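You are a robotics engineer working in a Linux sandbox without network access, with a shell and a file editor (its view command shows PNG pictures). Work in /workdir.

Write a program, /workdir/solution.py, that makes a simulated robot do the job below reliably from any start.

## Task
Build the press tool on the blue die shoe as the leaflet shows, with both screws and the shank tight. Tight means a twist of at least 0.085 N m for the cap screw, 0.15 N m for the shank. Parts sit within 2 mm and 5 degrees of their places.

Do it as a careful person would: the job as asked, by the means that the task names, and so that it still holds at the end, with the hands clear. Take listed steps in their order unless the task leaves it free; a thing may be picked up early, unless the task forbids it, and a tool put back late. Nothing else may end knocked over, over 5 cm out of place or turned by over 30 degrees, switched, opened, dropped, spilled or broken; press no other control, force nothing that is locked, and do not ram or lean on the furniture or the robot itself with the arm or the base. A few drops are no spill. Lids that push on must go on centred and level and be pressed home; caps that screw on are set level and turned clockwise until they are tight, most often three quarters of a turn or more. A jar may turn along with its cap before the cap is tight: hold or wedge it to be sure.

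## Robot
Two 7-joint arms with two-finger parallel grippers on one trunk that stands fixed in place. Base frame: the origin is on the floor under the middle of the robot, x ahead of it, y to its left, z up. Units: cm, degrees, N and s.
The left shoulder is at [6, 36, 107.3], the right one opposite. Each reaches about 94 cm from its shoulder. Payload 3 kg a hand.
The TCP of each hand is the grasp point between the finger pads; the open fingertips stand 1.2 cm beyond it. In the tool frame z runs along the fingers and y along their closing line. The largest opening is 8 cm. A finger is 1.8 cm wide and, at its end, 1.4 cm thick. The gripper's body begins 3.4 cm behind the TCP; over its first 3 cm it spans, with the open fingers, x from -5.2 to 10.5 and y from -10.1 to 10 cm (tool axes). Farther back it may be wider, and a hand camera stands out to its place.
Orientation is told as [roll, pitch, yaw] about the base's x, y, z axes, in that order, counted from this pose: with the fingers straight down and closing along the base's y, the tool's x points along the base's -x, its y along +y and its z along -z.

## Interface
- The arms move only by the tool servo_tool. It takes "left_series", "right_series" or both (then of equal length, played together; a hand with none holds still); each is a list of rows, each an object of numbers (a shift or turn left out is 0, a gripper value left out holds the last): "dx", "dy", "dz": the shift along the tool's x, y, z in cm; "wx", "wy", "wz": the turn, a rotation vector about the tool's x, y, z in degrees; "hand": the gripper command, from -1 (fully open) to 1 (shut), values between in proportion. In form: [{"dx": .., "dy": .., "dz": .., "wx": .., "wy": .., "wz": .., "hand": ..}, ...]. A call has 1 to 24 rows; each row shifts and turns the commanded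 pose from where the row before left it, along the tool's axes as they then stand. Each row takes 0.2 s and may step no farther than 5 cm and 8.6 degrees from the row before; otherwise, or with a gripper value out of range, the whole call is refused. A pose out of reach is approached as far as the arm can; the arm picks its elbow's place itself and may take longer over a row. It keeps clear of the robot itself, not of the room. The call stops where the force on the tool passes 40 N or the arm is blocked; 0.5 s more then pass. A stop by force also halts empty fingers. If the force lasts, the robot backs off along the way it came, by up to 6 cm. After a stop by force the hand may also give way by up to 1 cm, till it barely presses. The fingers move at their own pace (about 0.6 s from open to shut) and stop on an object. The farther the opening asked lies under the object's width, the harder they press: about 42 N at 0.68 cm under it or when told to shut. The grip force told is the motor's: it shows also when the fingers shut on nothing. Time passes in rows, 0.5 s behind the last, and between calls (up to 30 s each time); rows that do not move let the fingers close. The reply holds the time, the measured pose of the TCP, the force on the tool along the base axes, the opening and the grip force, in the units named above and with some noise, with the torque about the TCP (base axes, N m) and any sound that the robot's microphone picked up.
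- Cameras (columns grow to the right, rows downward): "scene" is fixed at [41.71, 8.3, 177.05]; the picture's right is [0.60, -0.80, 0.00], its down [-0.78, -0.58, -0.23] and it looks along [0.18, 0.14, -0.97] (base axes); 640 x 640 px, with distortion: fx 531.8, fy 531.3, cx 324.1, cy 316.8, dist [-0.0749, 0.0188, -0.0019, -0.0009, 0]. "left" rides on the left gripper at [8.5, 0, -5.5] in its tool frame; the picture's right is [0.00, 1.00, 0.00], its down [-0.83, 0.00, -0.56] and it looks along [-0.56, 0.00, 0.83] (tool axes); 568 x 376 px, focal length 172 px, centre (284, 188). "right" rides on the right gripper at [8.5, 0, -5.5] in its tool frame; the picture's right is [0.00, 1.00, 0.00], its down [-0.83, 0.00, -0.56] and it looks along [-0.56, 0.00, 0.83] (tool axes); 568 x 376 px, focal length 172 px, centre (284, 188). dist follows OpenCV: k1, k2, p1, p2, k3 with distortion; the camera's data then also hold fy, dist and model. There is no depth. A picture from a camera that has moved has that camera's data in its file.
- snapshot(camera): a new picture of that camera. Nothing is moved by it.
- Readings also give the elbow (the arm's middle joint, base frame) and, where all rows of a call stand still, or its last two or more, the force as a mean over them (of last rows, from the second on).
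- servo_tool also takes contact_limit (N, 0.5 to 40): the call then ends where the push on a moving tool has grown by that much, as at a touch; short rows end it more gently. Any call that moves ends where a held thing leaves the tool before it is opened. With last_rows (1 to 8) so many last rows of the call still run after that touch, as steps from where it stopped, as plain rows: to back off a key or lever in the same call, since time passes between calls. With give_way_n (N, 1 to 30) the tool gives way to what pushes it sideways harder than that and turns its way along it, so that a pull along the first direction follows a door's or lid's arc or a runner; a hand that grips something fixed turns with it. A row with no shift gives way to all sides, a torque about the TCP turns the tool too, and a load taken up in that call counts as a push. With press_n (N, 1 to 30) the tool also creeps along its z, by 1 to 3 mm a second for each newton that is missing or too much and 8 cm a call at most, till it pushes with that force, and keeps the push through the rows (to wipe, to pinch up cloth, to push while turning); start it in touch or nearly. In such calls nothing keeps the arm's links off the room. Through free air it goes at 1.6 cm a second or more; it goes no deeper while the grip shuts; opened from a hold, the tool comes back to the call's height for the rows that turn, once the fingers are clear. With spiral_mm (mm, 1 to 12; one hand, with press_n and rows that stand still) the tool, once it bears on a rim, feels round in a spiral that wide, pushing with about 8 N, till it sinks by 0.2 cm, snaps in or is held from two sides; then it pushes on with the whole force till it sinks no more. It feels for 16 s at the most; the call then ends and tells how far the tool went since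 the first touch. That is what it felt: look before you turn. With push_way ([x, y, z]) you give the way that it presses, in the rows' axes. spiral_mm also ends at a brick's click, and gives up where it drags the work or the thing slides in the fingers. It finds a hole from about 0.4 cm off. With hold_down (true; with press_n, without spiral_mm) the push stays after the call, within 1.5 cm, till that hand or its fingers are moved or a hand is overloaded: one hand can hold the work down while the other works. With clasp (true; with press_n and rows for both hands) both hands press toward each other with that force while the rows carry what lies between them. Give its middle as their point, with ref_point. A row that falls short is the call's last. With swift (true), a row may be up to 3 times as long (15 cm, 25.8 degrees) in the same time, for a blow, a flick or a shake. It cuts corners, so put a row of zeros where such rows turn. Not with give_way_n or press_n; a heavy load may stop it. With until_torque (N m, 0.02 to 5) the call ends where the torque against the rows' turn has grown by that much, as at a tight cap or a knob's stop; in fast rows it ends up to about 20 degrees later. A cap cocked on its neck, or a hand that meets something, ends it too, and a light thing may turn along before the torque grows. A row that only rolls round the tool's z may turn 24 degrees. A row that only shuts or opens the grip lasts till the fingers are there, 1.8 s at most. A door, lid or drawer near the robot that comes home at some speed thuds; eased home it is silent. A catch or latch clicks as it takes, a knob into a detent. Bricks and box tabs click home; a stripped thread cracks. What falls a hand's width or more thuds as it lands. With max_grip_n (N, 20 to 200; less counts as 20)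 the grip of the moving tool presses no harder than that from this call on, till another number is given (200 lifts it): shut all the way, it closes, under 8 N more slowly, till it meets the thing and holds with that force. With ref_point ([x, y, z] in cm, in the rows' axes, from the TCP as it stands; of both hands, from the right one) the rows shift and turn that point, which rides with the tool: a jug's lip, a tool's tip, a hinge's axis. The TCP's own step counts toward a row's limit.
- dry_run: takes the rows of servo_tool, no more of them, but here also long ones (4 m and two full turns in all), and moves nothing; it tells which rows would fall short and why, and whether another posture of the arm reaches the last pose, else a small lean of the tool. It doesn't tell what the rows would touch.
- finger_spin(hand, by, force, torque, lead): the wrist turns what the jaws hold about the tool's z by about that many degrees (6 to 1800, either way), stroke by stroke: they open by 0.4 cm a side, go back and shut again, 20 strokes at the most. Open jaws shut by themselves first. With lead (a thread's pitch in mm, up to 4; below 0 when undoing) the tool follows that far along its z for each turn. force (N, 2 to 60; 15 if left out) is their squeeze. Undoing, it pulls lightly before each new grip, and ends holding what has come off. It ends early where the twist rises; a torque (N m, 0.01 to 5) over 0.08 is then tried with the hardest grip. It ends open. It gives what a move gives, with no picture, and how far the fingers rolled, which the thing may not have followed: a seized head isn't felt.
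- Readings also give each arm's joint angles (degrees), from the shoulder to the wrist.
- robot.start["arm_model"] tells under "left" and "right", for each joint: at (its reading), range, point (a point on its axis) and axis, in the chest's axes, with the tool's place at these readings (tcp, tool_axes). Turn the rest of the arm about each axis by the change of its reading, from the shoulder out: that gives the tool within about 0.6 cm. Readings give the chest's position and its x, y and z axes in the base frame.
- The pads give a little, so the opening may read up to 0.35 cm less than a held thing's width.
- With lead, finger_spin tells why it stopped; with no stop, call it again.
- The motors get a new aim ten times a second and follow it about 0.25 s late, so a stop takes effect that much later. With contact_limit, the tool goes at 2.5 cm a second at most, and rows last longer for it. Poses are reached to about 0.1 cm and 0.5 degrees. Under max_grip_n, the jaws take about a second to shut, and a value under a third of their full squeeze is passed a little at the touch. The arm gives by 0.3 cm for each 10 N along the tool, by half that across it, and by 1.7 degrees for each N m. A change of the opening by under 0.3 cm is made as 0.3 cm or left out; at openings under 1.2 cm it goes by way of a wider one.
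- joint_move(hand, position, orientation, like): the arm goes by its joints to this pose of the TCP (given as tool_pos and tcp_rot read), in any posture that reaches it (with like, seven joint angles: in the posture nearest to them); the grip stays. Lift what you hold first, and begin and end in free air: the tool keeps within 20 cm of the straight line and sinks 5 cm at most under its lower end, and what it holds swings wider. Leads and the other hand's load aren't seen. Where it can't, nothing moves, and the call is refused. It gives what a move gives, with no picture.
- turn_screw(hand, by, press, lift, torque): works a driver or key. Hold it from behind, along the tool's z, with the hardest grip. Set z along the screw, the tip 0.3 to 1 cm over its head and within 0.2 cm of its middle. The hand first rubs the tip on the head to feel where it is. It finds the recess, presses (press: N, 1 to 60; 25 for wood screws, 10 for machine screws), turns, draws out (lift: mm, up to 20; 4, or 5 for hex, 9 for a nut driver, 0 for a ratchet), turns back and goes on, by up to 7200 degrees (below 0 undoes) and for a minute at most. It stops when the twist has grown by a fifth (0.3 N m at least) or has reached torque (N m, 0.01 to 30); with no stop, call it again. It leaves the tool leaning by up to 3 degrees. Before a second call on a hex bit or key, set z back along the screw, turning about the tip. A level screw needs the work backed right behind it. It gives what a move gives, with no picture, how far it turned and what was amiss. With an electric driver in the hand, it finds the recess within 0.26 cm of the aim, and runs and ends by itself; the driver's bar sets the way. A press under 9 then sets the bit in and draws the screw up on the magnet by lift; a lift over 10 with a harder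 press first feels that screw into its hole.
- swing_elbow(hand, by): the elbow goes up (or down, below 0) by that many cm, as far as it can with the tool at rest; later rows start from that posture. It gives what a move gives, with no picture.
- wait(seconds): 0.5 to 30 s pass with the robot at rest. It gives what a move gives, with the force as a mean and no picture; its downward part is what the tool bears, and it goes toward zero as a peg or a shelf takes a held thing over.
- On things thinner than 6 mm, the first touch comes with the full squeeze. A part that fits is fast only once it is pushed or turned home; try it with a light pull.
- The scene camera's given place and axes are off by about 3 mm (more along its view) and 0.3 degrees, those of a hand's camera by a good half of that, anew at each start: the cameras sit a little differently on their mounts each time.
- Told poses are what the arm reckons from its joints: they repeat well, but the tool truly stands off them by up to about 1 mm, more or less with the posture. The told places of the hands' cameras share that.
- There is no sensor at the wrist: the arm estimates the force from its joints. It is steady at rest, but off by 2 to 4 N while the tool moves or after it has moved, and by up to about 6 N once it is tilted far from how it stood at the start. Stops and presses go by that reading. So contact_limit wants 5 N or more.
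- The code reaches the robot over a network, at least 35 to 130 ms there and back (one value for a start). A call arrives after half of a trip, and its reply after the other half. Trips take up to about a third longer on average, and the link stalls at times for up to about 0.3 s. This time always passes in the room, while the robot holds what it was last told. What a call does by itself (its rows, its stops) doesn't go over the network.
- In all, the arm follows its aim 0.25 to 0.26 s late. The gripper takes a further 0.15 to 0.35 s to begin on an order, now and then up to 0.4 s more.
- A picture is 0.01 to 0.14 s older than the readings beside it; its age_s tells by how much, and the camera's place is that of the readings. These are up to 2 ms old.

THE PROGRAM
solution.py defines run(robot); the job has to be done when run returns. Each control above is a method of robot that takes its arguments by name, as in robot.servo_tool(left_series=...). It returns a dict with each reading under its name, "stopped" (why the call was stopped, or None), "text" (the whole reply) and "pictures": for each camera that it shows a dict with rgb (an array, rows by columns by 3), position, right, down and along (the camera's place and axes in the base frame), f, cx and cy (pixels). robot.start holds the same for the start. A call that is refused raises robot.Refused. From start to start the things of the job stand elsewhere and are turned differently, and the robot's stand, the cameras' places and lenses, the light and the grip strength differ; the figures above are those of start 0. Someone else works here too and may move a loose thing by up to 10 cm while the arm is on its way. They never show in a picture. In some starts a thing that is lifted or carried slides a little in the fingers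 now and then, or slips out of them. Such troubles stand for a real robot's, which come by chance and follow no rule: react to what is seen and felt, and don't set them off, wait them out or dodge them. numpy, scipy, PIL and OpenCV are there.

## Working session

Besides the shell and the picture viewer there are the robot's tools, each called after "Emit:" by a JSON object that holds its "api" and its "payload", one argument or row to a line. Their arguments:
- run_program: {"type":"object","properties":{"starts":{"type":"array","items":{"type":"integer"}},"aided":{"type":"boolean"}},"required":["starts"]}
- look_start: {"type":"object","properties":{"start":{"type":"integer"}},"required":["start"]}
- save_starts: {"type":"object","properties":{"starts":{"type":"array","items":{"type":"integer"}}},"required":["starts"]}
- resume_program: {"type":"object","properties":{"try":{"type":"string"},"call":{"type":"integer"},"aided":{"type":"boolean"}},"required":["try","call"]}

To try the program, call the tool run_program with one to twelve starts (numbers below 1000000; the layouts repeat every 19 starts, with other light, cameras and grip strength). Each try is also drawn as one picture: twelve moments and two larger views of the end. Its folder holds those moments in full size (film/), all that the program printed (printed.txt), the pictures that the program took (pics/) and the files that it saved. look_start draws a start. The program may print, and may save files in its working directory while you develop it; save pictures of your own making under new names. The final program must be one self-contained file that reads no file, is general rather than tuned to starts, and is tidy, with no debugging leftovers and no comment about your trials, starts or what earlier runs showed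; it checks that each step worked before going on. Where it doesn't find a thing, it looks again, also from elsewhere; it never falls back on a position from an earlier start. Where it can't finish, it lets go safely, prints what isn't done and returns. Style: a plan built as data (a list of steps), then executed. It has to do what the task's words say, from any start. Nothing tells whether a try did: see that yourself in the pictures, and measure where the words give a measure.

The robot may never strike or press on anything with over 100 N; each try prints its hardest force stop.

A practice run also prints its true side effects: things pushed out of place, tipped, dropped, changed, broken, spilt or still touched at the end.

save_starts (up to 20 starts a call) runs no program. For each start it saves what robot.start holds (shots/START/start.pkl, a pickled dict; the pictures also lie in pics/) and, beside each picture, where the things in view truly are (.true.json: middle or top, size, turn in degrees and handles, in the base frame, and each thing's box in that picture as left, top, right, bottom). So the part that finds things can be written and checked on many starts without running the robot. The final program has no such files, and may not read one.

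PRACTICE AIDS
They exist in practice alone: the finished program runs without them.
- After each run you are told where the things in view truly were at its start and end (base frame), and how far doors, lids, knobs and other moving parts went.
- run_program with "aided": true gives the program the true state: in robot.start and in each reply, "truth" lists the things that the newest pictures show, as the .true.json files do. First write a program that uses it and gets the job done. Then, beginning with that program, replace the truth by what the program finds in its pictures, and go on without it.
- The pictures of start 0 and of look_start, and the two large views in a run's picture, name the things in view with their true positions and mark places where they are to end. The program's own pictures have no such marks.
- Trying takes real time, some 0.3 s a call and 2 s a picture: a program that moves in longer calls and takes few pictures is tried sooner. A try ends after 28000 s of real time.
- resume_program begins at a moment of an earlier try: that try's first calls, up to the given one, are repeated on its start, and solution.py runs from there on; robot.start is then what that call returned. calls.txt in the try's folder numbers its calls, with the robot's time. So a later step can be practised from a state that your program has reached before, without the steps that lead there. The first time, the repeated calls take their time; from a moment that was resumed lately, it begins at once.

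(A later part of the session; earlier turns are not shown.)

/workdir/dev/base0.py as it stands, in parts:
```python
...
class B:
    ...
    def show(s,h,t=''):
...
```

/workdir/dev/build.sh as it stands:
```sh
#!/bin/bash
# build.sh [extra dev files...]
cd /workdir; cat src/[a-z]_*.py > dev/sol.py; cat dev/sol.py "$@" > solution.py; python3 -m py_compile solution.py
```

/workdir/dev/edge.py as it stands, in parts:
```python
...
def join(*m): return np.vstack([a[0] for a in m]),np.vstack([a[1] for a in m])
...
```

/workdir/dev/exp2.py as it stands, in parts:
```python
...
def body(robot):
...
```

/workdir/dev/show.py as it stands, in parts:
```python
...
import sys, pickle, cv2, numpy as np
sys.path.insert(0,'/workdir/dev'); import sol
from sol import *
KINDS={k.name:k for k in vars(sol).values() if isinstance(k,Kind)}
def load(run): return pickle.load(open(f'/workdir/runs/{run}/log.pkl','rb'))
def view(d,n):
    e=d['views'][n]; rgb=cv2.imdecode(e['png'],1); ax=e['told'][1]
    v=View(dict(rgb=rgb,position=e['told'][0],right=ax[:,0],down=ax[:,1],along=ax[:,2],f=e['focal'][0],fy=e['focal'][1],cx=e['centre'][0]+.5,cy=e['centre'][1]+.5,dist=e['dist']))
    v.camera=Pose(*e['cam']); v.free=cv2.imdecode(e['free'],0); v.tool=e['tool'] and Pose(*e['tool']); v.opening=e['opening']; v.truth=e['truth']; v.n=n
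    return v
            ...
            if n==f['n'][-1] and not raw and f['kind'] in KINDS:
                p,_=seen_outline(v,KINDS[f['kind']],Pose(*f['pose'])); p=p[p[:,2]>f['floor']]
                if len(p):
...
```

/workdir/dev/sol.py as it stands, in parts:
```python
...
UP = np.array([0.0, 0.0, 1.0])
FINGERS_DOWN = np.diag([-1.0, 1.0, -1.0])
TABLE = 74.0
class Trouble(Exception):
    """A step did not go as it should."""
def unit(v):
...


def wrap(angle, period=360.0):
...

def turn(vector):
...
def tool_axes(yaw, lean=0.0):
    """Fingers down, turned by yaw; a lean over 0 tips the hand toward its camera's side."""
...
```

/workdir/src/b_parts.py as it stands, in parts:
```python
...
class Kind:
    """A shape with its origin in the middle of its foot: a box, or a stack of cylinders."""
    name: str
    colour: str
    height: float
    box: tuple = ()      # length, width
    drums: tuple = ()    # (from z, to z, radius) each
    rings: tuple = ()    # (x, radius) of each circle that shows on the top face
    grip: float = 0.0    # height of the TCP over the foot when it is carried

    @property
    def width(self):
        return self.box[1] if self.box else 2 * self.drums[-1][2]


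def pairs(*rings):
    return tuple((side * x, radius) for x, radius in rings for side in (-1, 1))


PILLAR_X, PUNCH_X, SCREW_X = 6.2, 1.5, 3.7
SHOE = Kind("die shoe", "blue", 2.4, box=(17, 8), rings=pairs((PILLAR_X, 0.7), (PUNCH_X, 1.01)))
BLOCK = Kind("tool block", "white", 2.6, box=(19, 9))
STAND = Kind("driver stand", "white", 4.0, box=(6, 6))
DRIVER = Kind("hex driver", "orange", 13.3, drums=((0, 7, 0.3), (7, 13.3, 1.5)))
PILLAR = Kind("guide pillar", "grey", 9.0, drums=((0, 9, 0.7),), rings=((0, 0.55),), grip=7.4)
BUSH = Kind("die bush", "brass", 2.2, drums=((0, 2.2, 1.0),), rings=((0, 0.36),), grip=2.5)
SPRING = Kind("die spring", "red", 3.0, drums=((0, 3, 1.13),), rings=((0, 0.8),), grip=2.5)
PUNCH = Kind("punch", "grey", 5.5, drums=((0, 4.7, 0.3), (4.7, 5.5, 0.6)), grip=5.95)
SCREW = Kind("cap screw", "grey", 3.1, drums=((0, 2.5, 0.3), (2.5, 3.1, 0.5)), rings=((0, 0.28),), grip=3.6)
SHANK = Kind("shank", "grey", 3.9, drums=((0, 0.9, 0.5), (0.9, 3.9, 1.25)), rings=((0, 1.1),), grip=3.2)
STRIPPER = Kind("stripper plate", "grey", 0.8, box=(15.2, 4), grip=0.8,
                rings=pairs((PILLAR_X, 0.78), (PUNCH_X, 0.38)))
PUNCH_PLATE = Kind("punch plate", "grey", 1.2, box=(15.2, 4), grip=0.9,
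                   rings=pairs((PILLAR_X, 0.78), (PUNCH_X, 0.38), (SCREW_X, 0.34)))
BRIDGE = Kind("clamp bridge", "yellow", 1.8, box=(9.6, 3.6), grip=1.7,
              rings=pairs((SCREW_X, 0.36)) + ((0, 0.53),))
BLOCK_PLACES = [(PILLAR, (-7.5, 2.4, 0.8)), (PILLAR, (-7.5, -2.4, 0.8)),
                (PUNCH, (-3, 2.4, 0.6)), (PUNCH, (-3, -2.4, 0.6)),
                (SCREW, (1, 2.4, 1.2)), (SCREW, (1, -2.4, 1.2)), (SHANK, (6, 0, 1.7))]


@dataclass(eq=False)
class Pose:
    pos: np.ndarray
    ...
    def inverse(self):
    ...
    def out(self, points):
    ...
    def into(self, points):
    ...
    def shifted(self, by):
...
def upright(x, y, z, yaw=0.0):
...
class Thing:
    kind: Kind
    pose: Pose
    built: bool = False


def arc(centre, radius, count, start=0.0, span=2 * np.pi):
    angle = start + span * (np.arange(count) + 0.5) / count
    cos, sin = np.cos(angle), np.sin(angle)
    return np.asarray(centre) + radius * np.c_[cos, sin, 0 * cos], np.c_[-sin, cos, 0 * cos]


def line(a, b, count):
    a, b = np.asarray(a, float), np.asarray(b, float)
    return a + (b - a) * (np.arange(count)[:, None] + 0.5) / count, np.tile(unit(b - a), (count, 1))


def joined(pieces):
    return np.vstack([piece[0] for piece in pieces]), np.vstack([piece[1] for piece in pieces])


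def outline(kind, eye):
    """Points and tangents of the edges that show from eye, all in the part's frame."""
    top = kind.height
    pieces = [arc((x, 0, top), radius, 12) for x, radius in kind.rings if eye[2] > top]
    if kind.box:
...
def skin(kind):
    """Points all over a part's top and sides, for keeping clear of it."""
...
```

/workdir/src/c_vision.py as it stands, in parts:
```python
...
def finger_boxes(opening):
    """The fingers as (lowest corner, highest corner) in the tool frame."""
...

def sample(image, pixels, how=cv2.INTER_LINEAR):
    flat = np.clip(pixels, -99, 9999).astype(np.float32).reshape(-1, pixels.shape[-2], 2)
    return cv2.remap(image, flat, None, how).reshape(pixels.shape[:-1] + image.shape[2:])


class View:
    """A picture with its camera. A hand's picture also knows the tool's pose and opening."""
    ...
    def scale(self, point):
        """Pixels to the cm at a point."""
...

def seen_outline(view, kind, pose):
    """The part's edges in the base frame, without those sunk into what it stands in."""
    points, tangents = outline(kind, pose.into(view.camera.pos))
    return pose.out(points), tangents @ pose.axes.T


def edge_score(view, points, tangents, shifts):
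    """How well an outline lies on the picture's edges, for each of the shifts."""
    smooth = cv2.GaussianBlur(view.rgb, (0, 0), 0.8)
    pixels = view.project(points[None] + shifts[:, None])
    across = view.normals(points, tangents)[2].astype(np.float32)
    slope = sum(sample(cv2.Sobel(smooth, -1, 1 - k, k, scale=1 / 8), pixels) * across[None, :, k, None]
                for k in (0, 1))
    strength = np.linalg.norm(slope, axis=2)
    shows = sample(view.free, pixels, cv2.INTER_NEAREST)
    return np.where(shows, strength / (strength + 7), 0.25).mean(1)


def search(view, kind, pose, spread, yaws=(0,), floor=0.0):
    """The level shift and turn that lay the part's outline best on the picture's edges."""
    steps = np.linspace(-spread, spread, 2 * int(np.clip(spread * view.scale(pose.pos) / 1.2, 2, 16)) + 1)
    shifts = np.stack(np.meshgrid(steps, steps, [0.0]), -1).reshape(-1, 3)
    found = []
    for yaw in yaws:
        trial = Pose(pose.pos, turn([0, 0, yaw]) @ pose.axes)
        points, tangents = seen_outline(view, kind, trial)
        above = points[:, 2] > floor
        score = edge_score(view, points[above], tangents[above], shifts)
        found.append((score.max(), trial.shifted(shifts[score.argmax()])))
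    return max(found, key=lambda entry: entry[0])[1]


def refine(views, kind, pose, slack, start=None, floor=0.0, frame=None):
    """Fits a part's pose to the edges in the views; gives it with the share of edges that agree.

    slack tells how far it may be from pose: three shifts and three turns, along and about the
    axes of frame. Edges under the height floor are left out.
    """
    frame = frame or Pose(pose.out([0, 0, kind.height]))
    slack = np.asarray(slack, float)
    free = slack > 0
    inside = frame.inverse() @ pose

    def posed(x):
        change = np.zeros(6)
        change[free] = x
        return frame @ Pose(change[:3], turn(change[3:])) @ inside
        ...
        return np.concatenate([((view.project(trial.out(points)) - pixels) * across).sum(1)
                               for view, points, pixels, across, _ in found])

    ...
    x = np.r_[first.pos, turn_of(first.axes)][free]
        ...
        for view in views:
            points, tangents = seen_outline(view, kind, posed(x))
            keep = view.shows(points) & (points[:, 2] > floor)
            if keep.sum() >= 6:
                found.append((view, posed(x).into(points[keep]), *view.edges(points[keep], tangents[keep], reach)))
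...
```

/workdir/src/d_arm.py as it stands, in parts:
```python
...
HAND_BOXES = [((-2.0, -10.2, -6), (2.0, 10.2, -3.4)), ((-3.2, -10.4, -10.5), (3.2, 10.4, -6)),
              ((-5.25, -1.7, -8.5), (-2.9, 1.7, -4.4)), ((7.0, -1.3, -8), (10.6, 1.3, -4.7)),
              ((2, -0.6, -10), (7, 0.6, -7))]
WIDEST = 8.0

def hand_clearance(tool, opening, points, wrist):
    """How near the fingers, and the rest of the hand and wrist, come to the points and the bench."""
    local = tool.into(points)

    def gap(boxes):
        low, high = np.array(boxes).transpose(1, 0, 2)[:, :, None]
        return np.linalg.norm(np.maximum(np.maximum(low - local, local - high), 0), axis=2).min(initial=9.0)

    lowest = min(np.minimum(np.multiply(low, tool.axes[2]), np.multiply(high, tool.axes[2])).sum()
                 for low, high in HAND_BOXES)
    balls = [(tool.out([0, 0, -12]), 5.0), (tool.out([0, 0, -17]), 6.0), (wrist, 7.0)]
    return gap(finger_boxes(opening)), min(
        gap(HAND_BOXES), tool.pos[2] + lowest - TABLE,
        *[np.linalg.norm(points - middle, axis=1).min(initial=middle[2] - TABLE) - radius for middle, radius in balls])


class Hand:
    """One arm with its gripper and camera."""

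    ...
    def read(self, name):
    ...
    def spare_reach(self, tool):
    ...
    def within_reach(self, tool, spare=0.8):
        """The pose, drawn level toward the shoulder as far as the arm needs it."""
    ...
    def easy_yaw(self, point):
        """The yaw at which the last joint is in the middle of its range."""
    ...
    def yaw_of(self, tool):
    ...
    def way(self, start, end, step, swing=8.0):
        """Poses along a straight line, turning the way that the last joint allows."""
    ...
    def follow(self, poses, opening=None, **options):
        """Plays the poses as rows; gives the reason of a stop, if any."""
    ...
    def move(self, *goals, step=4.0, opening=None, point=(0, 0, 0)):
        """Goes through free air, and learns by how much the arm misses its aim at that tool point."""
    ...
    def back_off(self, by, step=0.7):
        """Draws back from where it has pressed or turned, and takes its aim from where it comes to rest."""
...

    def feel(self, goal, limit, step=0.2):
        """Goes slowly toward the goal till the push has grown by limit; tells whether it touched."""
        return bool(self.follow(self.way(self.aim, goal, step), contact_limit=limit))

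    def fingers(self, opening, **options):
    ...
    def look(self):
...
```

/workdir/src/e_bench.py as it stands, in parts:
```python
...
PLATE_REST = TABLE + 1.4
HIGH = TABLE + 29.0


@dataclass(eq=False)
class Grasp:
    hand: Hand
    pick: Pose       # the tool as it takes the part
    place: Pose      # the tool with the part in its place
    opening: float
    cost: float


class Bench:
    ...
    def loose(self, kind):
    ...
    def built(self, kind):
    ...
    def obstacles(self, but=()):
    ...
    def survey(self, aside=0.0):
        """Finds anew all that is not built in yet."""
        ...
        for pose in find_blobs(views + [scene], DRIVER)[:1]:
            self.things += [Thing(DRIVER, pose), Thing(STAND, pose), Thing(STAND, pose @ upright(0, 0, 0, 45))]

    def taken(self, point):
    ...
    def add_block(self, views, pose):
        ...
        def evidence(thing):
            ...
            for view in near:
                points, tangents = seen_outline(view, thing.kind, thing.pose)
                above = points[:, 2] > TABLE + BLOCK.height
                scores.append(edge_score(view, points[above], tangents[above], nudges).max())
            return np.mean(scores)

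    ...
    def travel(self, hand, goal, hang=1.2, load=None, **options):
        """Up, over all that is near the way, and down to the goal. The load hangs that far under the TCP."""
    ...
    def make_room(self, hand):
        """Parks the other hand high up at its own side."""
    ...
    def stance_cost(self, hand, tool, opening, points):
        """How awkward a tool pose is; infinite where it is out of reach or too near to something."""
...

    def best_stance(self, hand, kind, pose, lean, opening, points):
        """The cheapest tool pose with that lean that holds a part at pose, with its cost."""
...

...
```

View /workdir/pics/m1.png

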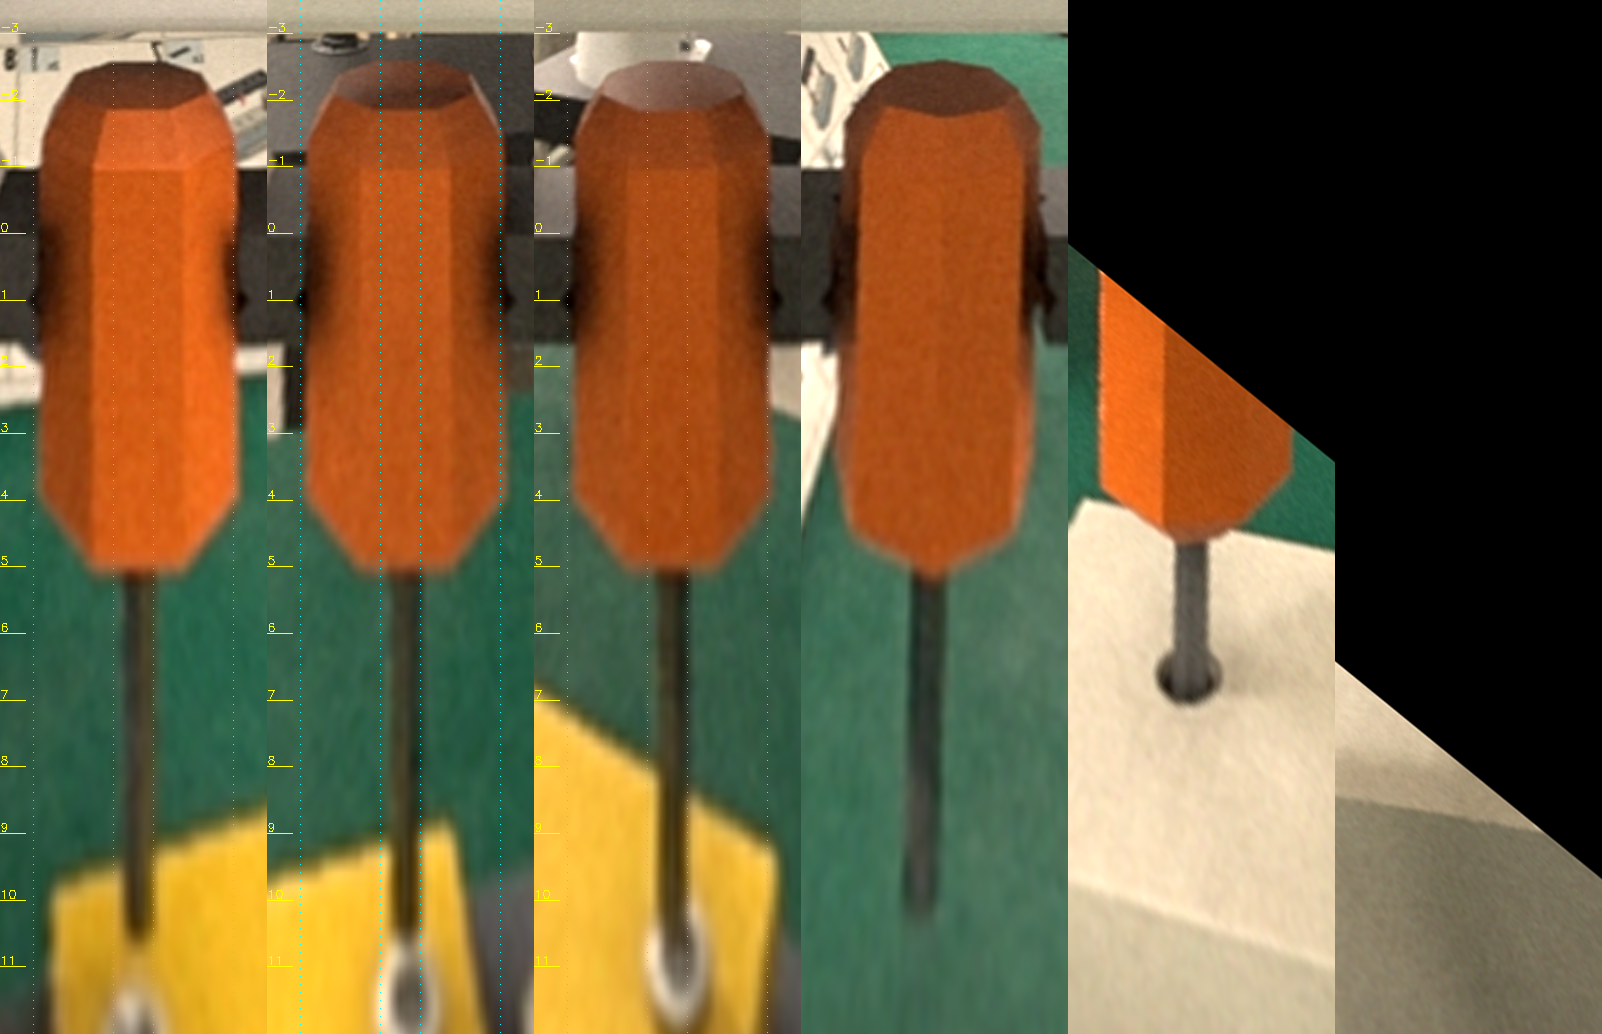

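```bash
cd /workdir && python3 - <<'E'
def sub(p,pairs):
    s=open(p).read()
    for a,b in pairs:
        assert s.count(a)==1,(p,a,s.count(a))
        s=s.replace(a,b)
    open(p,'w').write(s)
def cut(p,a,b,new):
    s=open(p).read(); i=s.index(a); j=s.index(b,i) if b else len(s)
    open(p,'w').write(s[:i]+new+s[j:])
open('dev/ed.py','w').write('''def sub(p,*pairs):
    p='/workdir/'+p; s=open(p).read()
    for a,b in zip(pairs[::2],pairs[1::2]):
        assert s.count(a)==1,(p,a,s.count(a))
        s=s.replace(a,b)
    open(p,'w').write(s)
def cut(p,a,b,new):
    p='/workdir/'+p; s=open(p).read(); i=s.index(a); j=s.index(b,i) if b else len(s)
    open(p,'w').write(s[:i]+new+s[j:])
''')
sub('src/b_parts.py',[
('''    grip: float = 0.0    # height of the TCP over the foot when it is carried
''','''    grip: float = 0.0    # height of the TCP over the foot when it is carried
    flats: tuple = ()    # the turns at which the fingers meet a pair of flats
'''),
('''2 * self.drums[-1][2]
''','''2 * self.drums[-1][2]

    @property
    def turns(self):
        """The turns about its axis at which it can be taken and set down."""
        return self.flats or ((0, 180) if self.box else range(0, 360, 10))
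'''),
('DRIVER = Kind("hex driver", "orange", 13.3, drums=((0, 7, 0.3), (7, 13.3, 1.5)))',
 '''DRIVER = Kind("hex driver", "orange", 12.6, drums=((0, 7, 0.25), (7, 12.1, 1.43)), rings=((0, 1.07),), grip=10.4,
              flats=tuple(np.arange(22.5, 360, 45)))'''),
('box=(6, 6))','box=(6, 6), rings=((0, 0.42),))'),
('rings=((0, 0.36),), grip=2.5)','rings=((0, 0.36),), grip=2.4)'),
('grip=5.95','grip=6.05'),('grip=3.6)','grip=3.4)'),
('(-3, 2.4, 0.6)','(-3, 2.4, 0.55)'),('(-3, -2.4, 0.6)','(-3, -2.4, 0.55)'),
('''    built: bool = False
''','''    built: bool = False

    def hides(self, points, eye, margin=0.15):
        """Which of the points lie in or behind it, as seen from eye."""
        near = self.pose.into(points)
        rays = self.pose.into(eye) - near + 1e-9

        def between(axis, low, high):
            return np.sort(np.clip((np.array([[low], [high]]) - near[:, axis]) / rays[:, axis], 0, 1), 0)

        if self.kind.box:
            spans = [between(axis, -size / 2 - margin, size / 2 + margin) for axis, size in enumerate(self.kind.box)]
            enter, leave = np.stack(spans + [between(2, 0, self.kind.height)], 1)
            return enter.max(0) < leave.min(0)
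        hidden = np.zeros(len(near), bool)
        nearest = -(near[:, :2] * rays[:, :2]).sum(1) / (rays[:, :2] ** 2).sum(1)
        for low, high, radius in self.kind.drums:
            enter, leave = between(2, low, high)
            passes = near + np.clip(nearest, enter, leave)[:, None] * rays
            hidden |= (enter < leave) & (np.hypot(*passes[:, :2].T) < radius + margin)
        return hidden
''')])
cut('src/c_vision.py','def seen_outline','def edge_score','''def seen_outline(view, kind, pose, others=()):
    """The part's edges in the base frame, without those that other things hide."""
    points, tangents = outline(kind, pose.into(view.camera.pos))
    points, shows = pose.out(points), np.ones(len(points), bool)
    for other in others:
        shows &= ~other.hides(points, view.camera.pos)
    return points[shows], tangents[shows] @ pose.axes.T


''')
cut('src/c_vision.py','def search(','    frame = frame or Pose(pose.out','''def search(view, kind, pose, spread, turns=(0,), others=(), frame=None):
    """Lays the part's outline on the picture's edges, by shifts across and turns about the z of frame."""
    frame = frame or Pose(pose.pos)
    steps = np.linspace(-spread, spread, 2 * int(np.clip(spread * view.scale(frame.pos) / 1.2, 2, 16)) + 1)
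    shifts = np.stack(np.meshgrid(steps, steps, [0.0]), -1).reshape(-1, 3) @ frame.axes.T
    found = [(0.0, pose)]
    for angle in turns:
        trial = frame @ upright(0, 0, 0, angle) @ frame.inverse() @ pose
        points, tangents = seen_outline(view, kind, trial, others)
        if len(points) >= 6:
            score = edge_score(view, points, tangents, shifts)
            found.append((score.max(), trial.shifted(shifts[score.argmax()])))
    return max(found, key=lambda entry: entry[0])[1]


def refine(views, kind, pose, slack, start=None, others=(), frame=None):
    """Fits a part's pose to the edges in the views; gives it with the share of edges that agree.

    slack tells how far it may be from pose: three shifts and three turns, along and about the
    axes of frame.
    """
''')
sub('src/c_vision.py',[('''seen_outline(view, kind, posed(x))
            keep = view.shows(points) & (points[:, 2] > floor)
            if keep.sum() >= 6:''','''seen_outline(view, kind, posed(x), others)
            keep = view.shows(points)
            if keep.sum() >= 6:'''),
('''def sample(image, pixels, how=cv2.INTER_LINEAR):
''','''def sample(image, pixels, how=cv2.INTER_LINEAR):
    if not pixels.size:
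        return np.zeros(pixels.shape[:-1] + image.shape[2:], image.dtype)
''')])
cut('src/d_arm.py','def hand_clearance','class Hand','''def hand_clearance(tool, opening, points, wrist):
    """How near the fingers, and the rest of the hand and wrist, come to the points and the bench."""
    def gap(boxes, near):
        low, high = np.array(boxes).transpose(1, 0, 2)[:, :, None]
        local = tool.into(near)
        return np.linalg.norm(np.maximum(np.maximum(low - local, local - high), 0), axis=2).min(initial=9.0)

    def lowest(boxes):
        return tool.pos[2] + (np.array(boxes) * tool.axes[2]).min(1).sum(1).min()

    fingers = finger_boxes(opening)
    balls = [(tool.out([0, 0, -12]), 5.0), (tool.out([0, 0, -17]), 6.0), (wrist, 7.0)]
    return gap(fingers, points[points[:, 2] > lowest(fingers) - 0.05]) * (lowest(fingers) > TABLE), min(
        gap(HAND_BOXES, points), lowest(HAND_BOXES) - TABLE,
        *[np.linalg.norm(points - middle, axis=1).min(initial=middle[2] - TABLE) - radius for middle, radius in balls])


''')
sub('src/d_arm.py',[('''    def feel(self, goal, limit, step=0.2):
        """Goes slowly toward the goal till the push has grown by limit; tells whether it touched."""
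        return bool(self.follow(self.way(self.aim, goal, step), contact_limit=limit))
''','''    def feel(self, *goals, limit=7.0, step=0.3):
        """Goes slowly by the goals till the push has grown by limit; tells whether it touched."""
        legs = zip((self.aim,) + goals, goals)
        return bool(self.follow([pose for leg in legs for pose in self.way(*leg, step)], contact_limit=limit))

    def roll(self, start, angle, rate=22.0):
        """Poses from start that only turn about the tool's z."""
        count = int(np.ceil(abs(angle) / rate))
        return [start @ upright(0, 0, 0, angle * k / count) for k in range(count + 1)]
''')])
sub('src/e_bench.py',[('''                points, tangents = seen_outline(view, thing.kind, thing.pose)
                above = points[:, 2] > TABLE + BLOCK.height
                scores.append(edge_score(view, points[above], tangents[above], nudges).max())
''','''                points, tangents = seen_outline(view, thing.kind, thing.pose, [Thing(BLOCK, pose)])
                scores.append(edge_score(view, points, tangents, nudges).max())
'''),
('''            self.things += [Thing(DRIVER, pose), Thing(STAND, pose), Thing(STAND, pose @ upright(0, 0, 0, 45))]
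''','''            view = max(views, key=lambda v: v.shows(pose.out(skin(STAND))).mean() ** 3 * v.scale(pose.pos))
            stand = search(view, STAND, pose, 2.0, range(0, 90, 3), [Thing(DRIVER, pose)])
            self.things += [Thing(STAND, stand), Thing(DRIVER, stand @ DRIVER_IN_STAND)]
'''),
('''    pick: Pose       # the tool as it takes the part
    place: Pose      # the tool with the part in its place
    opening: float
    cost: float
''','''    thing: Thing
    hold: Pose       # the tool in the thing's frame
    cost: float
''')])
sub('src/b_parts.py',[('''(SHANK, (6, 0, 1.7))]
''','''(SHANK, (6, 0, 1.7))]
''' ),('''@dataclass(eq=False)
class Thing:''','''DRIVER_IN_STAND = upright(0, 0, 0.55)


@dataclass(eq=False)
class Thing:''')])
cut('src/e_bench.py','    def best_stance',None,'''    def best_stance(self, hand, thing, pose, hold, spare_opening, points=None):
        """The cheapest tool pose that holds the thing at pose, turned any way that it may be, with its cost."""
        points = self.obstacles([thing]) if points is None else points
        points = points[np.linalg.norm(points - pose.pos, axis=1) < 30]
        tools = [pose @ upright(0, 0, 0, yaw) @ hold for yaw in thing.kind.turns]
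        return min(((self.stance_cost(hand, tool, thing.kind.width + spare_opening, points), tool) for tool in tools),
                   key=lambda stance: stance[0])

    def plan_grasp(self, thing, *goals, leans=LEANS):
        """The best way to take a thing and bring it to the goals without a new grip, or None."""
        kind, points = thing.kind, self.obstacles([thing])
        best = None
        for lean in leans:
            axes = tool_axes(0, lean)
            corner_drop = max(np.abs(axes[2]) @ [0.9, 0, 1.2] - 1.2, 0)
            hold = Pose(np.array([-0.35 if kind.box else 0, 0, kind.grip + corner_drop]), axes)
            for hand in self.hands:
                cost = abs(lean) / 3
                if best is None or cost < best.cost:
                    pick_cost, pick = self.best_stance(hand, thing, thing.pose, hold, TAKING_GAP, points)
                    cost += pick_cost
                    for goal in goals:
                        if np.isfinite(cost):
                            cost += self.best_stance(hand, thing, goal, hold, LEAVING_GAP, points)[0]
                    if cost < (best.cost if best else np.inf):
                        best = Grasp(hand, thing, thing.pose.inverse() @ pick, cost)
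        return best
''')
sub('src/e_bench.py',[('''HIGH = TABLE + 29.0
''','''HIGH = TABLE + 29.0
LEANS = (0, 8, -8, 14, -14, 20, -20, 27, -27, -34, -42)
TAKING_GAP, LEAVING_GAP = 1.5, 0.7    # how much wider than a part the fingers open
''')])
E
cat > src/f_handling.py <<'E'

# ---------------------------------------------------------------------------------- handling parts

@dataclass(frozen=True)
class Seat:
    """A part's place in the press tool."""
    kind: Kind
    x: float         # along the shoe
    guide: Kind      # the part that shows where it goes in
    entry: float     # how far over its place it begins to go in

    def __str__(self):
        return f"the {'' if not self.x else 'left ' if self.x < 0 else 'right '}{self.kind.name}"


# Height of each part's foot over the shoe's foot, once it is put in.
LEVEL = {SHOE: 0.0, PILLAR: 0.5, BUSH: 1.5, STRIPPER: 3.7, SPRING: 4.5, PUNCH_PLATE: 7.5, PUNCH: 4.0,
         BRIDGE: 8.7, SCREW: 8.65, SHANK: 10.4}


class Fitter(Bench):
    """Takes parts and puts them into their places."""

    def __init__(self, robot):
        super().__init__(robot)
        self.load = None

    def others(self, thing):
        return [other for other in self.things if other is not thing
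                and np.linalg.norm(other.pose.pos - thing.pose.pos) < 25]

    def place_of(self, kind, x, on=None):
        on = on or self.shoe
        return on.pose @ upright(x, 0, LEVEL[kind] - LEVEL[on.kind])

    def find_all(self):
        wanted = {PILLAR: 2, BUSH: 2, SPRING: 2, STRIPPER: 1, PUNCH_PLATE: 1, BRIDGE: 1, DRIVER: 1}
        for aside in (0, 6, -6):
            self.survey(aside)
            if self.shoe and all(len(self.loose(kind) + self.built(kind)) == n for kind, n in wanted.items()):
                return
        if not self.shoe:
            raise Trouble("the die shoe is not to be seen")

    def calibrate(self):
        for hand in self.hands[::-1]:
            self.make_room(hand)
            views = []
            for yaw, height, opening in ((0, 14.5, WIDEST), (-100 * hand.sign, 12, 4.5), (0, 10, 1.5)):
                over = Pose(self.shoe.pose.out(height * UP), tool_axes(yaw))
                self.travel(hand, hand.within_reach(over, 2), opening=opening)
                views.append(hand.look())
            self.shoe.pose = hand.calibrate(views, self.shoe.pose)

    def sight(self, views, thing, spread, lift=0.05):
        """Measures an upright thing anew; tells whether it is there."""
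        kind, others = thing.kind, self.others(thing)
        swing = 4 * spread if kind.box else 0
        start = search(views[-1], kind, thing.pose, spread, np.linspace(-swing, swing, 2 * int(swing) + 1) if swing >= 1 else (0,), others)
        pose, support = refine(views, kind, thing.pose, (spread, spread, lift, 0, 0, swing), start=start, others=others)
        if support > 0.4:
            thing.pose = pose
        return support > 0.4

    def sight_leaning(self, views, thing, socket, depth, spread):
        """Measures how a rod leans in its hole; socket is its pose when upright."""
        others, pivot = self.others(thing), Pose(socket.out(depth / 2 * UP))
        shift = search(views[-1], thing.kind, socket, spread, others=others).pos - socket.pos
        lean = turn(np.degrees(np.cross(UP, shift)) / (0.75 * thing.kind.height - depth / 2))
        start = Pose(pivot.pos, lean) @ pivot.inverse() @ socket
        pose, support = refine(views, thing.kind, socket, (0.02, 0.02, 0.04, 2, 2, 0), start=start, others=others, frame=pivot)
        thing.pose = pose if support > 0.4 else socket
        return support > 0.4

    def sight_loose(self, views, thing, spread):
        if thing.kind is not DRIVER:
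            return self.sight(views, thing, spread)
        stand = self.loose(STAND)[0]
        return (self.sight(views, stand, spread)
                and self.sight_leaning(views, thing, stand.pose @ DRIVER_IN_STAND, 3.5, 0.6))

    def take(self, grasp):
        """Looks at a thing twice on the way down, grips it and lifts it."""
        hand, thing, kind = grasp.hand, grasp.thing, grasp.thing.kind
        self.make_room(hand)
        clear = kind.height - kind.grip + 2.0
        self.travel(hand, (thing.pose @ grasp.hold).shifted((clear + 6) * UP), opening=kind.width + TAKING_GAP)
        views = [hand.look()]
        if not self.sight_loose(views, thing, 1.0):
            raise Trouble(f"the {kind.name} is no longer where it was")
        hand.move((thing.pose @ grasp.hold).shifted(clear * UP))
        views.append(hand.look())
        if not self.sight_loose(views[1:], thing, 0.3) or not self.sight_loose(views, thing, 0.2):
            raise Trouble(f"the {kind.name} is no longer where it was")
        tool, axis = thing.pose @ grasp.hold, thing.pose.axes[:, 2]
        if hand.feel(tool.shifted((clear - 0.3) * axis), tool, limit=8, step=0.5) and hand.pose.pos[2] > tool.pos[2] + 0.25:
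            raise Trouble(f"the fingers met something over the {kind.name}")
        hand.fingers(0)
        grasp.hold = self.between_pads(kind, hand.pose.inverse() @ thing.pose).inverse()
        self.load = grasp
        self.check_grip()
        if hand.feel(hand.aim.shifted((4.0 if kind is DRIVER else 2.5) * axis), limit=18, step=0.5):
            self.check_grip()
            raise Trouble(f"the {kind.name} does not come free")

    @staticmethod
    def between_pads(kind, held):
        """A part's pose in the tool frame once the pads have centred it."""
        if kind.box:
            righting = np.cross(held.axes[:, 1] * np.sign(held.axes[1, 1]), [0, 1, 0])
        else:
            righting = np.cross(held.axes[:, 2], unit(held.axes[:, 2] * [1, 0, 1]))
        return Pose(held.pos * [1, 0, 1], turn(np.degrees(righting)) @ held.axes)

    def check_grip(self):
        hand, thing = self.load.hand, self.load.thing
        thing.pose = hand.pose @ self.load.hold.inverse()
        if abs(hand.opening + 0.1 - thing.kind.width) > 0.3:
            raise Trouble(f"the {thing.kind.name} is not in the fingers")

    def check_load(self, view):
        """Sees whether the load has slid in the fingers."""
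        self.check_grip()
        thing, tool = self.load.thing, view.tool
        kind, others = thing.kind, self.others(thing)
        across = tool @ Pose(np.zeros(3), turn([90, 0, 0]))
        start = search(view, kind, thing.pose, 0.6, np.arange(-6, 6.1, 1.0), others, across)
        pose, support = refine([view], kind, thing.pose, (0.3, 0.02, 0.3, 0.4, 3, 0.4 if kind.box else 0), start=start, others=others, frame=tool)
        _, before = refine([view], kind, thing.pose, (0.005,) * 3 + (0,) * 3, others=others, frame=tool)
        if support > 0.5 and (kind.box or support > before + 0.1):
            self.load.hold, thing.pose = pose.inverse() @ tool, pose

    def tool_for(self, goal, stance):
        """The tool pose nearest to stance that holds the load at goal."""
        now = stance @ self.load.hold.inverse()
        change = turn(np.degrees(np.cross(now.axes[:, 2], goal.axes[:, 2])))
        if self.load.thing.kind.box:
            change = turn([0, 0, wrap(goal.yaw - now.yaw, 180)]) @ change
        return Pose(goal.pos, change @ now.axes) @ self.load.hold

    def bring(self, stance, entry, aim):
        """Carries the load to just over where it goes in; aim(views) tells that pose. Gives the tool's pose for it."""
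        hand, thing = self.load.hand, self.load.thing
        aside = stance.axes[:, 1] * np.sign(stance.into(hand.shoulder)[1]) * (4.5 if thing.kind.box else 0)
        rise = 9.0 if thing.kind is BUSH and entry else entry + 3.0
        self.travel(hand, stance.shifted(rise * UP + aside), hang=max(thing.kind.grip, 1.2), load=thing)
        views = []
        for height in (1.5, 0.35):
            views.append(hand.look())
            self.check_load(views[-1])
            goal = aim(views[-1:]) if len(views) == 1 or not thing.kind.box else goal
            tool = self.tool_for(goal, stance)
            over = tool.shifted((entry + height) * UP)
            hand.move(Pose(np.r_[over.pos[:2], hand.aim.pos[2]], over.axes), over, step=1.5,
                      point=self.load.hold.inverse().pos)
        return tool

    def lower(self, tool, entry, end=None):
        """Lowers the load by feel till it sits, with the tool at that pose."""
        hand, kind = self.load.hand, self.load.thing.kind
        end = end or tool
        hand.feel(tool.shifted((entry + 0.3) * UP), tool.shifted(max(entry - 0.6, 0) * UP), end.shifted(-0.45 * UP))
        stuck = 0
        for _ in range(8):
            self.check_grip()
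            short = hand.pose.pos[2] - end.pos[2]
            if short < 0.3:
                return
            if stuck == 1:
                hand.follow([hand.aim] * 4, press_n=10, spiral_mm=3, push_way=(-UP @ hand.aim.axes).tolist())
                hand.aim = hand.pose
            elif stuck < 3:
                hand.feel(hand.aim.shifted(-(short + 0.45) * UP), limit=9, step=0.2)
            stuck = 0 if hand.pose.pos[2] - end.pos[2] < short - 0.1 else stuck + 1
        hand.back_off((entry - short + 1) * UP)
        raise Trouble(f"the {kind.name} does not go in")

    def let_go(self):
        hand, thing = self.load.hand, self.load.thing
        self.check_grip()
        hand.fingers(thing.kind.width + LEAVING_GAP)
        self.load = None
        hand.back_off(3.5 * UP)

    def aim_at(self, seat, views):
        """The pose at which a part goes into its seat, from what guides it there."""
        guide = self.shoe if seat.guide is PILLAR else self.built(seat.guide)[0]
        if not self.sight(views, guide, 0.3, lift=0.1):
            raise Trouble(f"the {guide.kind.name} is not to be made out")
        place = self.place_of(seat.kind, seat.x, guide)
        if seat.guide is not PILLAR:
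            return place
        tops = []
        for pillar in self.built(PILLAR):
            x = PILLAR_X * np.sign(guide.pose.into(pillar.pose.pos)[0])
            socket = self.place_of(PILLAR, x)
            if seat.x in (0, x):
                self.sight_leaning(views, pillar, socket, 1.9, 0.15)
                tops.append((x, pillar.pose.out(PILLAR.height * UP) - socket.out(PILLAR.height * UP)))
        swing = sum(np.degrees(shift @ guide.pose.axes[:, 1] / (2 * x)) for x, shift in tops)
        return place.shifted(np.mean([shift for _, shift in tops], 0) * [1, 1, 0]) @ upright(0, 0, 0, swing)

    def fit(self, seat):
        kind, place = seat.kind, self.place_of(seat.kind, seat.x)
        if not self.load:
            grasps = [grasp for thing in self.loose(kind) if (grasp := self.plan_grasp(thing, place))]
            if not grasps:
                raise Trouble(f"no {kind.name} is to be found within reach")
            self.take(min(grasps, key=lambda grasp: grasp.cost))
        hand, thing = self.load.hand, self.load.thing
        stance = self.best_stance(hand, thing, place, self.load.hold, LEAVING_GAP)[1]
        tool = self.bring(stance, seat.entry, lambda views: self.aim_at(seat, views))
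        end = self.tool_for(self.place_of(kind, seat.x), stance) if seat.guide is PILLAR else tool
        self.lower(tool, seat.entry, end)
        self.let_go()
        thing.pose, thing.built = Pose(thing.pose.pos, self.shoe.pose.axes), True
        aside = tool.axes[:, 1] * np.sign(tool.into(hand.shoulder)[1]) * 3
        hand.move(hand.aim.shifted(4.5 * UP), hand.aim.shifted(4.5 * UP + aside))
        views = [hand.look()]
        self.sight(views, self.shoe if seat.guide is PILLAR else self.built(seat.guide)[0], 0.3, lift=0.1)
        self.sight(views, thing, 0.3, lift=0.2)

    def gather(self, kind):
        """Brings the parts that stand too far out to where a hand takes them with ease."""
        place = self.shoe.pose.shifted(SHOE.height * UP)
        for thing in self.loose(kind):
            if self.plan_grasp(thing, place, leans=(0, 8, -8)):
                continue
            points = self.obstacles([thing])
            spots = [upright(x, self.shoe.pose.pos[1] + y, TABLE) for x in range(48, 72, 3) for y in range(-18, 19, 3)]
            spots.sort(key=lambda spot: 0.1 * np.linalg.norm(spot.pos - place.pos)
                       - min(np.linalg.norm((points - spot.pos)[:, :2], axis=1).min(), 9))
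            for spot in spots[:6]:
                if grasp := self.plan_grasp(thing, spot):
                    self.take(grasp)
                    stance = self.best_stance(grasp.hand, thing, spot, grasp.hold, LEAVING_GAP)[1]
                    self.lower(self.bring(stance, 0, lambda views: spot), 0)
                    self.let_go()
                    thing.pose = spot
                    break
E
cat > src/g_screws.py <<'E'

# ------------------------------------------------------------------------------------- screwing

STROKE = 280.0
SCREW_TRAVEL, SOCKET_DEPTH = 0.65, 0.4


class Builder(Fitter):
    """Adds what turns: the screws, the shank and the hex driver."""

    def at_seat(self, seat):
        place = self.place_of(seat.kind, seat.x)
        return min(self.built(seat.kind), key=lambda thing: np.linalg.norm(thing.pose.pos - place.pos))

    def upright_hand(self, point):
        """A hand that reaches the point with its fingers straight down, the nearer one if both do."""
        tool = Pose(point, FINGERS_DOWN)
        return max(self.hands, key=lambda hand: (min(hand.spare_reach(tool), 2.5), -np.linalg.norm(hand.aim.pos - point)))

    def run_down(self, seat, strokes):
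        """Turns a screw or the shank down onto the bridge with the fingers."""
        kind, bridge = seat.kind, self.built(BRIDGE)[0]
        grip = [seat.x, 0, BRIDGE.height + (1.5 if kind is SCREW else 2.2)]
        hand = self.upright_hand(bridge.pose.out(grip))
        self.make_room(hand)
        axes = tool_axes(hand.easy_yaw(bridge.pose.out(grip)) + STROKE / 2)
        self.travel(hand, Pose(bridge.pose.out(grip) + 4 * UP, axes), opening=kind.width + 1.0)
        self.sight([hand.look()], bridge, 0.3, lift=0.1)
        start = Pose(bridge.pose.out(grip), axes)
        hand.feel(start.shifted(3.5 * UP), start, limit=8, step=0.5)
        for _ in range(strokes):
            hand.follow([hand.aim] + hand.roll(hand.aim.shifted(-0.15 * UP), STROKE), 0)
            hand.follow([hand.aim] + hand.roll(hand.aim.shifted(0.15 * UP), -STROKE), kind.width + 1.0)
            probe(hand, kind)
        if kind is SHANK:
            for _ in range(6):
                hand.follow(hand.roll(hand.aim, 20, 10), 0)
                hand.follow(hand.roll(hand.aim, -20, 10), kind.width + 1.0)
                hand.follow(hand.roll(hand.aim, 20, 10))
                probe(hand, kind)
        hand.back_off(4 * UP)
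        self.at_seat(seat).pose = bridge.pose @ upright(seat.x, 0, BRIDGE.height - kind.drums[-1][0])

    def socket(self, seat):
        """The driver's pose when it sits in a screw's head."""
        return self.built(BRIDGE)[0].pose @ upright(seat.x, 0, BRIDGE.height + 0.6 - SOCKET_DEPTH)

    def swing_range(self, pose):
        """The yaws, clockwise, through which the load can be turned at that pose without a break."""
        hand, thing = self.load.hand, self.load.thing
        points = self.obstacles([thing])
        tools = sorted((pose @ upright(0, 0, 0, yaw) @ self.load.hold for yaw in range(0, 360, 6)), key=hand.yaw_of, reverse=True)
        runs = [[]]
        for tool in tools:
            if np.isfinite(self.stance_cost(hand, tool, thing.kind.width, points)):
                runs[-1].append(tool)
            else:
                runs.append([])
        return max(runs, key=len)

    def tighten(self, seat):
        if not self.load:
            sockets = [self.socket(Seat(SCREW, x, BRIDGE, 0)) for x in (-SCREW_X, SCREW_X)]
            grasp = self.loose(DRIVER) and self.plan_grasp(self.loose(DRIVER)[0], *sockets)
            if not grasp:
                raise Trouble("no hex driver is to be found within reach")
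            self.take(grasp)
        hand = self.load.hand

        def aim(views):
            self.sight(views, self.built(BRIDGE)[0], 0.3, lift=0.1)
            return self.socket(seat)

        tools = self.swing_range(self.socket(seat))
        spare = max(len(tools) - 30, 0) // 2
        tools = tools[spare:]
        tool = self.bring(tools[0], SOCKET_DEPTH, aim)
        probe(hand, DRIVER)
        hand.feel(tool.shifted(0.7 * UP), tool.shifted(-0.5 * UP), limit=6, step=0.2)
        hand.follow([Pose(np.r_[hand.aim.pos[:2], tool.pos[2] - 0.1], hand.aim.axes)])
        pivot = Pose((hand.aim @ self.load.hold.inverse()).pos)
        for _ in range(min(len(tools) - 1, 30)):
            hand.follow([pivot @ upright(0, 0, 0, -6) @ pivot.inverse() @ hand.aim])
            if hand.read("ft_torque")[2] > 0.42:
                break
        probe(hand, SCREW)
        hand.follow([pivot @ upright(0, 0, 0, 6) @ pivot.inverse() @ hand.aim])
        hand.back_off(2 * UP)

    def return_driver(self):
        stand = self.loose(STAND)[0]

        def aim(views):
            if not self.sight(views, stand, 0.5):
                raise Trouble("the driver's stand is no longer where it was")
            return stand.pose @ DRIVER_IN_STAND

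        depth = STAND.height - DRIVER_IN_STAND.pos[2]
        self.lower(self.bring(stand.pose @ DRIVER_IN_STAND @ self.load.hold, depth, aim), depth)
        self.let_go()

    def clear_hands(self):
        for hand in self.hands:
            self.make_room(hand)
E
cat > src/h_plan.py <<'E'


# ------------------------------------------------------------------------------------- the plan

def both(kind, x, guide, entry):
    return [Seat(kind, side * x, guide, entry) for side in (-1, 1)]


STACK = [*both(PILLAR, PILLAR_X, SHOE, 1.9), *both(BUSH, PUNCH_X, SHOE, 0.9), Seat(STRIPPER, 0, PILLAR, 5.8),
         *both(SPRING, PILLAR_X, PILLAR, 5.0), Seat(PUNCH_PLATE, 0, PILLAR, 2.0),
         *both(PUNCH, PUNCH_X, PUNCH_PLATE, 4.7), Seat(BRIDGE, 0, PUNCH_PLATE, 0.9)]
SCREWS = both(SCREW, SCREW_X, BRIDGE, 1.85)
TOP = Seat(SHANK, 0, BRIDGE, 0.1)

PLAN = [
    ("find the parts", Builder.find_all),
    ("measure the cameras", Builder.calibrate),
    *[(f"fetch each far {kind.name}", Builder.gather, kind) for kind in (BUSH, SPRING)],
    *[(f"put in {seat}", Builder.fit, seat) for seat in STACK + SCREWS],
    *[(f"run down {seat}", Builder.run_down, seat, 9) for seat in SCREWS],
    *[(f"tighten {seat}", Builder.tighten, seat) for seat in SCREWS],
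    ("put the hex driver back", Builder.return_driver),
    (f"put in {TOP}", Builder.fit, TOP),
    (f"tighten {TOP}", Builder.run_down, TOP, 10),
    ("take the hands away", Builder.clear_hands),
]


def run(robot):
    builder = Builder(robot)
    for number, (name, action, *details) in enumerate(PLAN):
        for _ in range(3):
            try:
                step(builder, name)
                action(builder, *details)
                break
            except Trouble as trouble:
                print(f"{name}: {trouble}")
                if builder.load:
                    return
                builder.find_all()
        else:
            return
E
cat > dev/wrap.py <<'E'

# ===== development wrapper =====
import pickle as _pk, traceback as _tb, sys as _sys, builtins as _bi
np.set_printoptions(precision=2, suppress=True, linewidth=200)
_LOG = []; _FITS = []; _STEPS = []; _STATE = {'n': 0, 't': 0, 'truth': [], 'views': {}, 'b': None}
def log(*a): _LOG.append('%d t%.0f ' % (_STATE['n'], _STATE['t']) + ' '.join(str(x) for x in a))
def print(*a): log('PRINT', *a); _bi.print(_STATE['n'], *a)
def ps(p): return '%s yaw %.1f tilt %s' % (p.pos, p.yaw, np.round(np.degrees(p.axes[:2, 2]), 1))
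def step(b, name):
    _STATE['b'] = b; log('STEP', name)
    _STEPS.append(dict(name=name, n=_STATE['n'], things=[(t.kind.name, t.pose.pos, t.pose.axes, t.built) for t in b.things], leaflets=[(p.pos, p.axes) for p in b.leaflets], mounts=[h.mount for h in b.hands]))
def probe(hand, kind):
    v = hand.look(); log('probe', [(t['name'][-6:], t['centre'], t['yaw'], t['tilt']) for t in v.truth if t['name'] in (kind.name, 'clamp bridge') or (kind is DRIVER and t['name'] == 'cap screw')])
class _Spy:
    def __init__(s, r): s._r = r; s.start = r.start; s.Refused = r.Refused
    def __getattr__(s, name):
        def f(**k):
            _STATE['n'] += 1
            o = getattr(s._r, name)(**k)
            _STATE['t'] = o.get('time_s', _STATE['t'])
            if name == 'snapshot':
                _STATE['truth'] = o.get('truth', [])
                for p in o['pictures'].values(): p['n'] = _STATE['n']
            elif 'time_s' in o:
                h = k.get('hand') or ('left' if 'left_series' in k else 'right')
                extra = [l.split(';')[0].replace('the force on the tool changed by as much as was asked', 'touch') for l in o['text'].split('\n') if l.split(':')[0] not in s.start and 'joints allow' not in l and 'stops so far' not in l and 'mean force' not in l]
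                who = '<'.join([fr.name for fr in _tb.extract_stack()[-5:-1][::-1] if fr.name not in ('follow', 'f', 'run', '<module>')][:2])
                log('   ', who, h[0], *['%s=%s' % (a[:7], b) for a, b in k.items() if 'series' not in a and a not in ('hand', 'push_way')], o[h + '_tool_pos'], o[h + '_tcp_rot'], 'F', o[h + '_contact_force'], 'Tz', o[h + '_ft_torque'][2], 'w', o[h + '_grip_width'], o[h + '_finger_force'], 'ey %.0f' % o[h + '_elbow'][1], '!!' if extra else '', *extra)
            return o
        return f
_vi = View.__init__
def _vinit(s, picture, *a, **k):
    _vi(s, picture, *a, **k); s.n = picture.get('n', 0); s.truth = _STATE['truth']; _keep(s)
View.__init__ = _vinit
def _keep(v):
    _STATE['views'][v.n] = dict(png=cv2.imencode('.png', v.rgb.astype(np.uint8))[1], free=cv2.imencode('.png', v.free)[1], cam=(v.camera.pos, v.camera.axes), told=(v.told.pos, v.told.axes),
        tool=v.tool and (v.tool.pos, v.tool.axes), focal=v.focal, centre=v.centre, dist=v.dist, opening=v.opening, truth=v.truth)
_refine = refine
def refine(views, kind, pose, slack, *a, **k):
    p, s = _refine(views, kind, pose, slack, *a, **k)
    who = _sys._getframe(1).f_code.co_name; k = {**dict(zip(('start', 'others', 'frame'), a)), **k}
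    if who != 'find_boxes':
        who = who + '<' + _sys._getframe(2).f_code.co_name
        _FITS.append(dict(n=[v.n for v in views], kind=kind.name, who=who, prior=(pose.pos, pose.axes), pose=(p.pos, p.axes), s=s, slack=slack, others=[(t.kind.name, t.pose.pos, t.pose.axes) for t in k.get('others', ())]))
        mid = p.out([0, 0, kind.height / 2])
        t = [t for t in views[-1].truth if t['name'].endswith(kind.name)]
        t = min(t, key=lambda t: np.linalg.norm(mid - t['centre'])) if t else None
        log('fit', who, kind.name, [v.n for v in views], ps(p), 'moved', p.pos - pose.pos, 'sup %.2f' % s, 'TRUE err %s y%s t%s' % (mid - t['centre'], t['yaw'], t['tilt']) if t else '')
    return p, s
_take = Fitter.take
def _take2(s, g):
    t = g.thing.pose @ g.hold; log('PLAN', g.thing.kind.name, g.hand.side, 'cost %.1f' % g.cost, t.pos, 'yaw %.0f lean %.0f' % (g.hand.yaw_of(t), np.degrees(np.arcsin(-t.axes[2, 0])))); return _take(s, g)
Fitter.take = _take2
def _wrapped(body):
    def run(robot):
        try: body(_Spy(robot))
        except Exception: print(_tb.format_exc()[-700:])
        open('log.txt', 'w').write('\n'.join(_LOG) + '\n')
        _pk.dump(dict(fits=_FITS, views=_STATE['views'], steps=_STEPS), open('log.pkl', 'wb'))
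    return run
_run = run
run = _wrapped(_run)
E
python3 - <<'E'
import sys; sys.path.insert(0,'/workdir/dev')
from ed import *
sub('dev/show.py',"Pose(*f['pose'])); p=p[p[:,2]>f['floor']]","Pose(*f['pose']),things(f.get('others',[])))","def view(d,n):","def things(L): return [Thing(KINDS[e[0]],Pose(e[1],e[2]),*e[3:]) for e in L]\ndef view(d,n):")
E
dev/build.sh dev/wrap.py; python3 -m pyflakes solution.py 2>/dev/null; df -h /workdir | tail -1; nproc
```

```text
/dev/vda        252G  1.8G   80G   3% /
2
```

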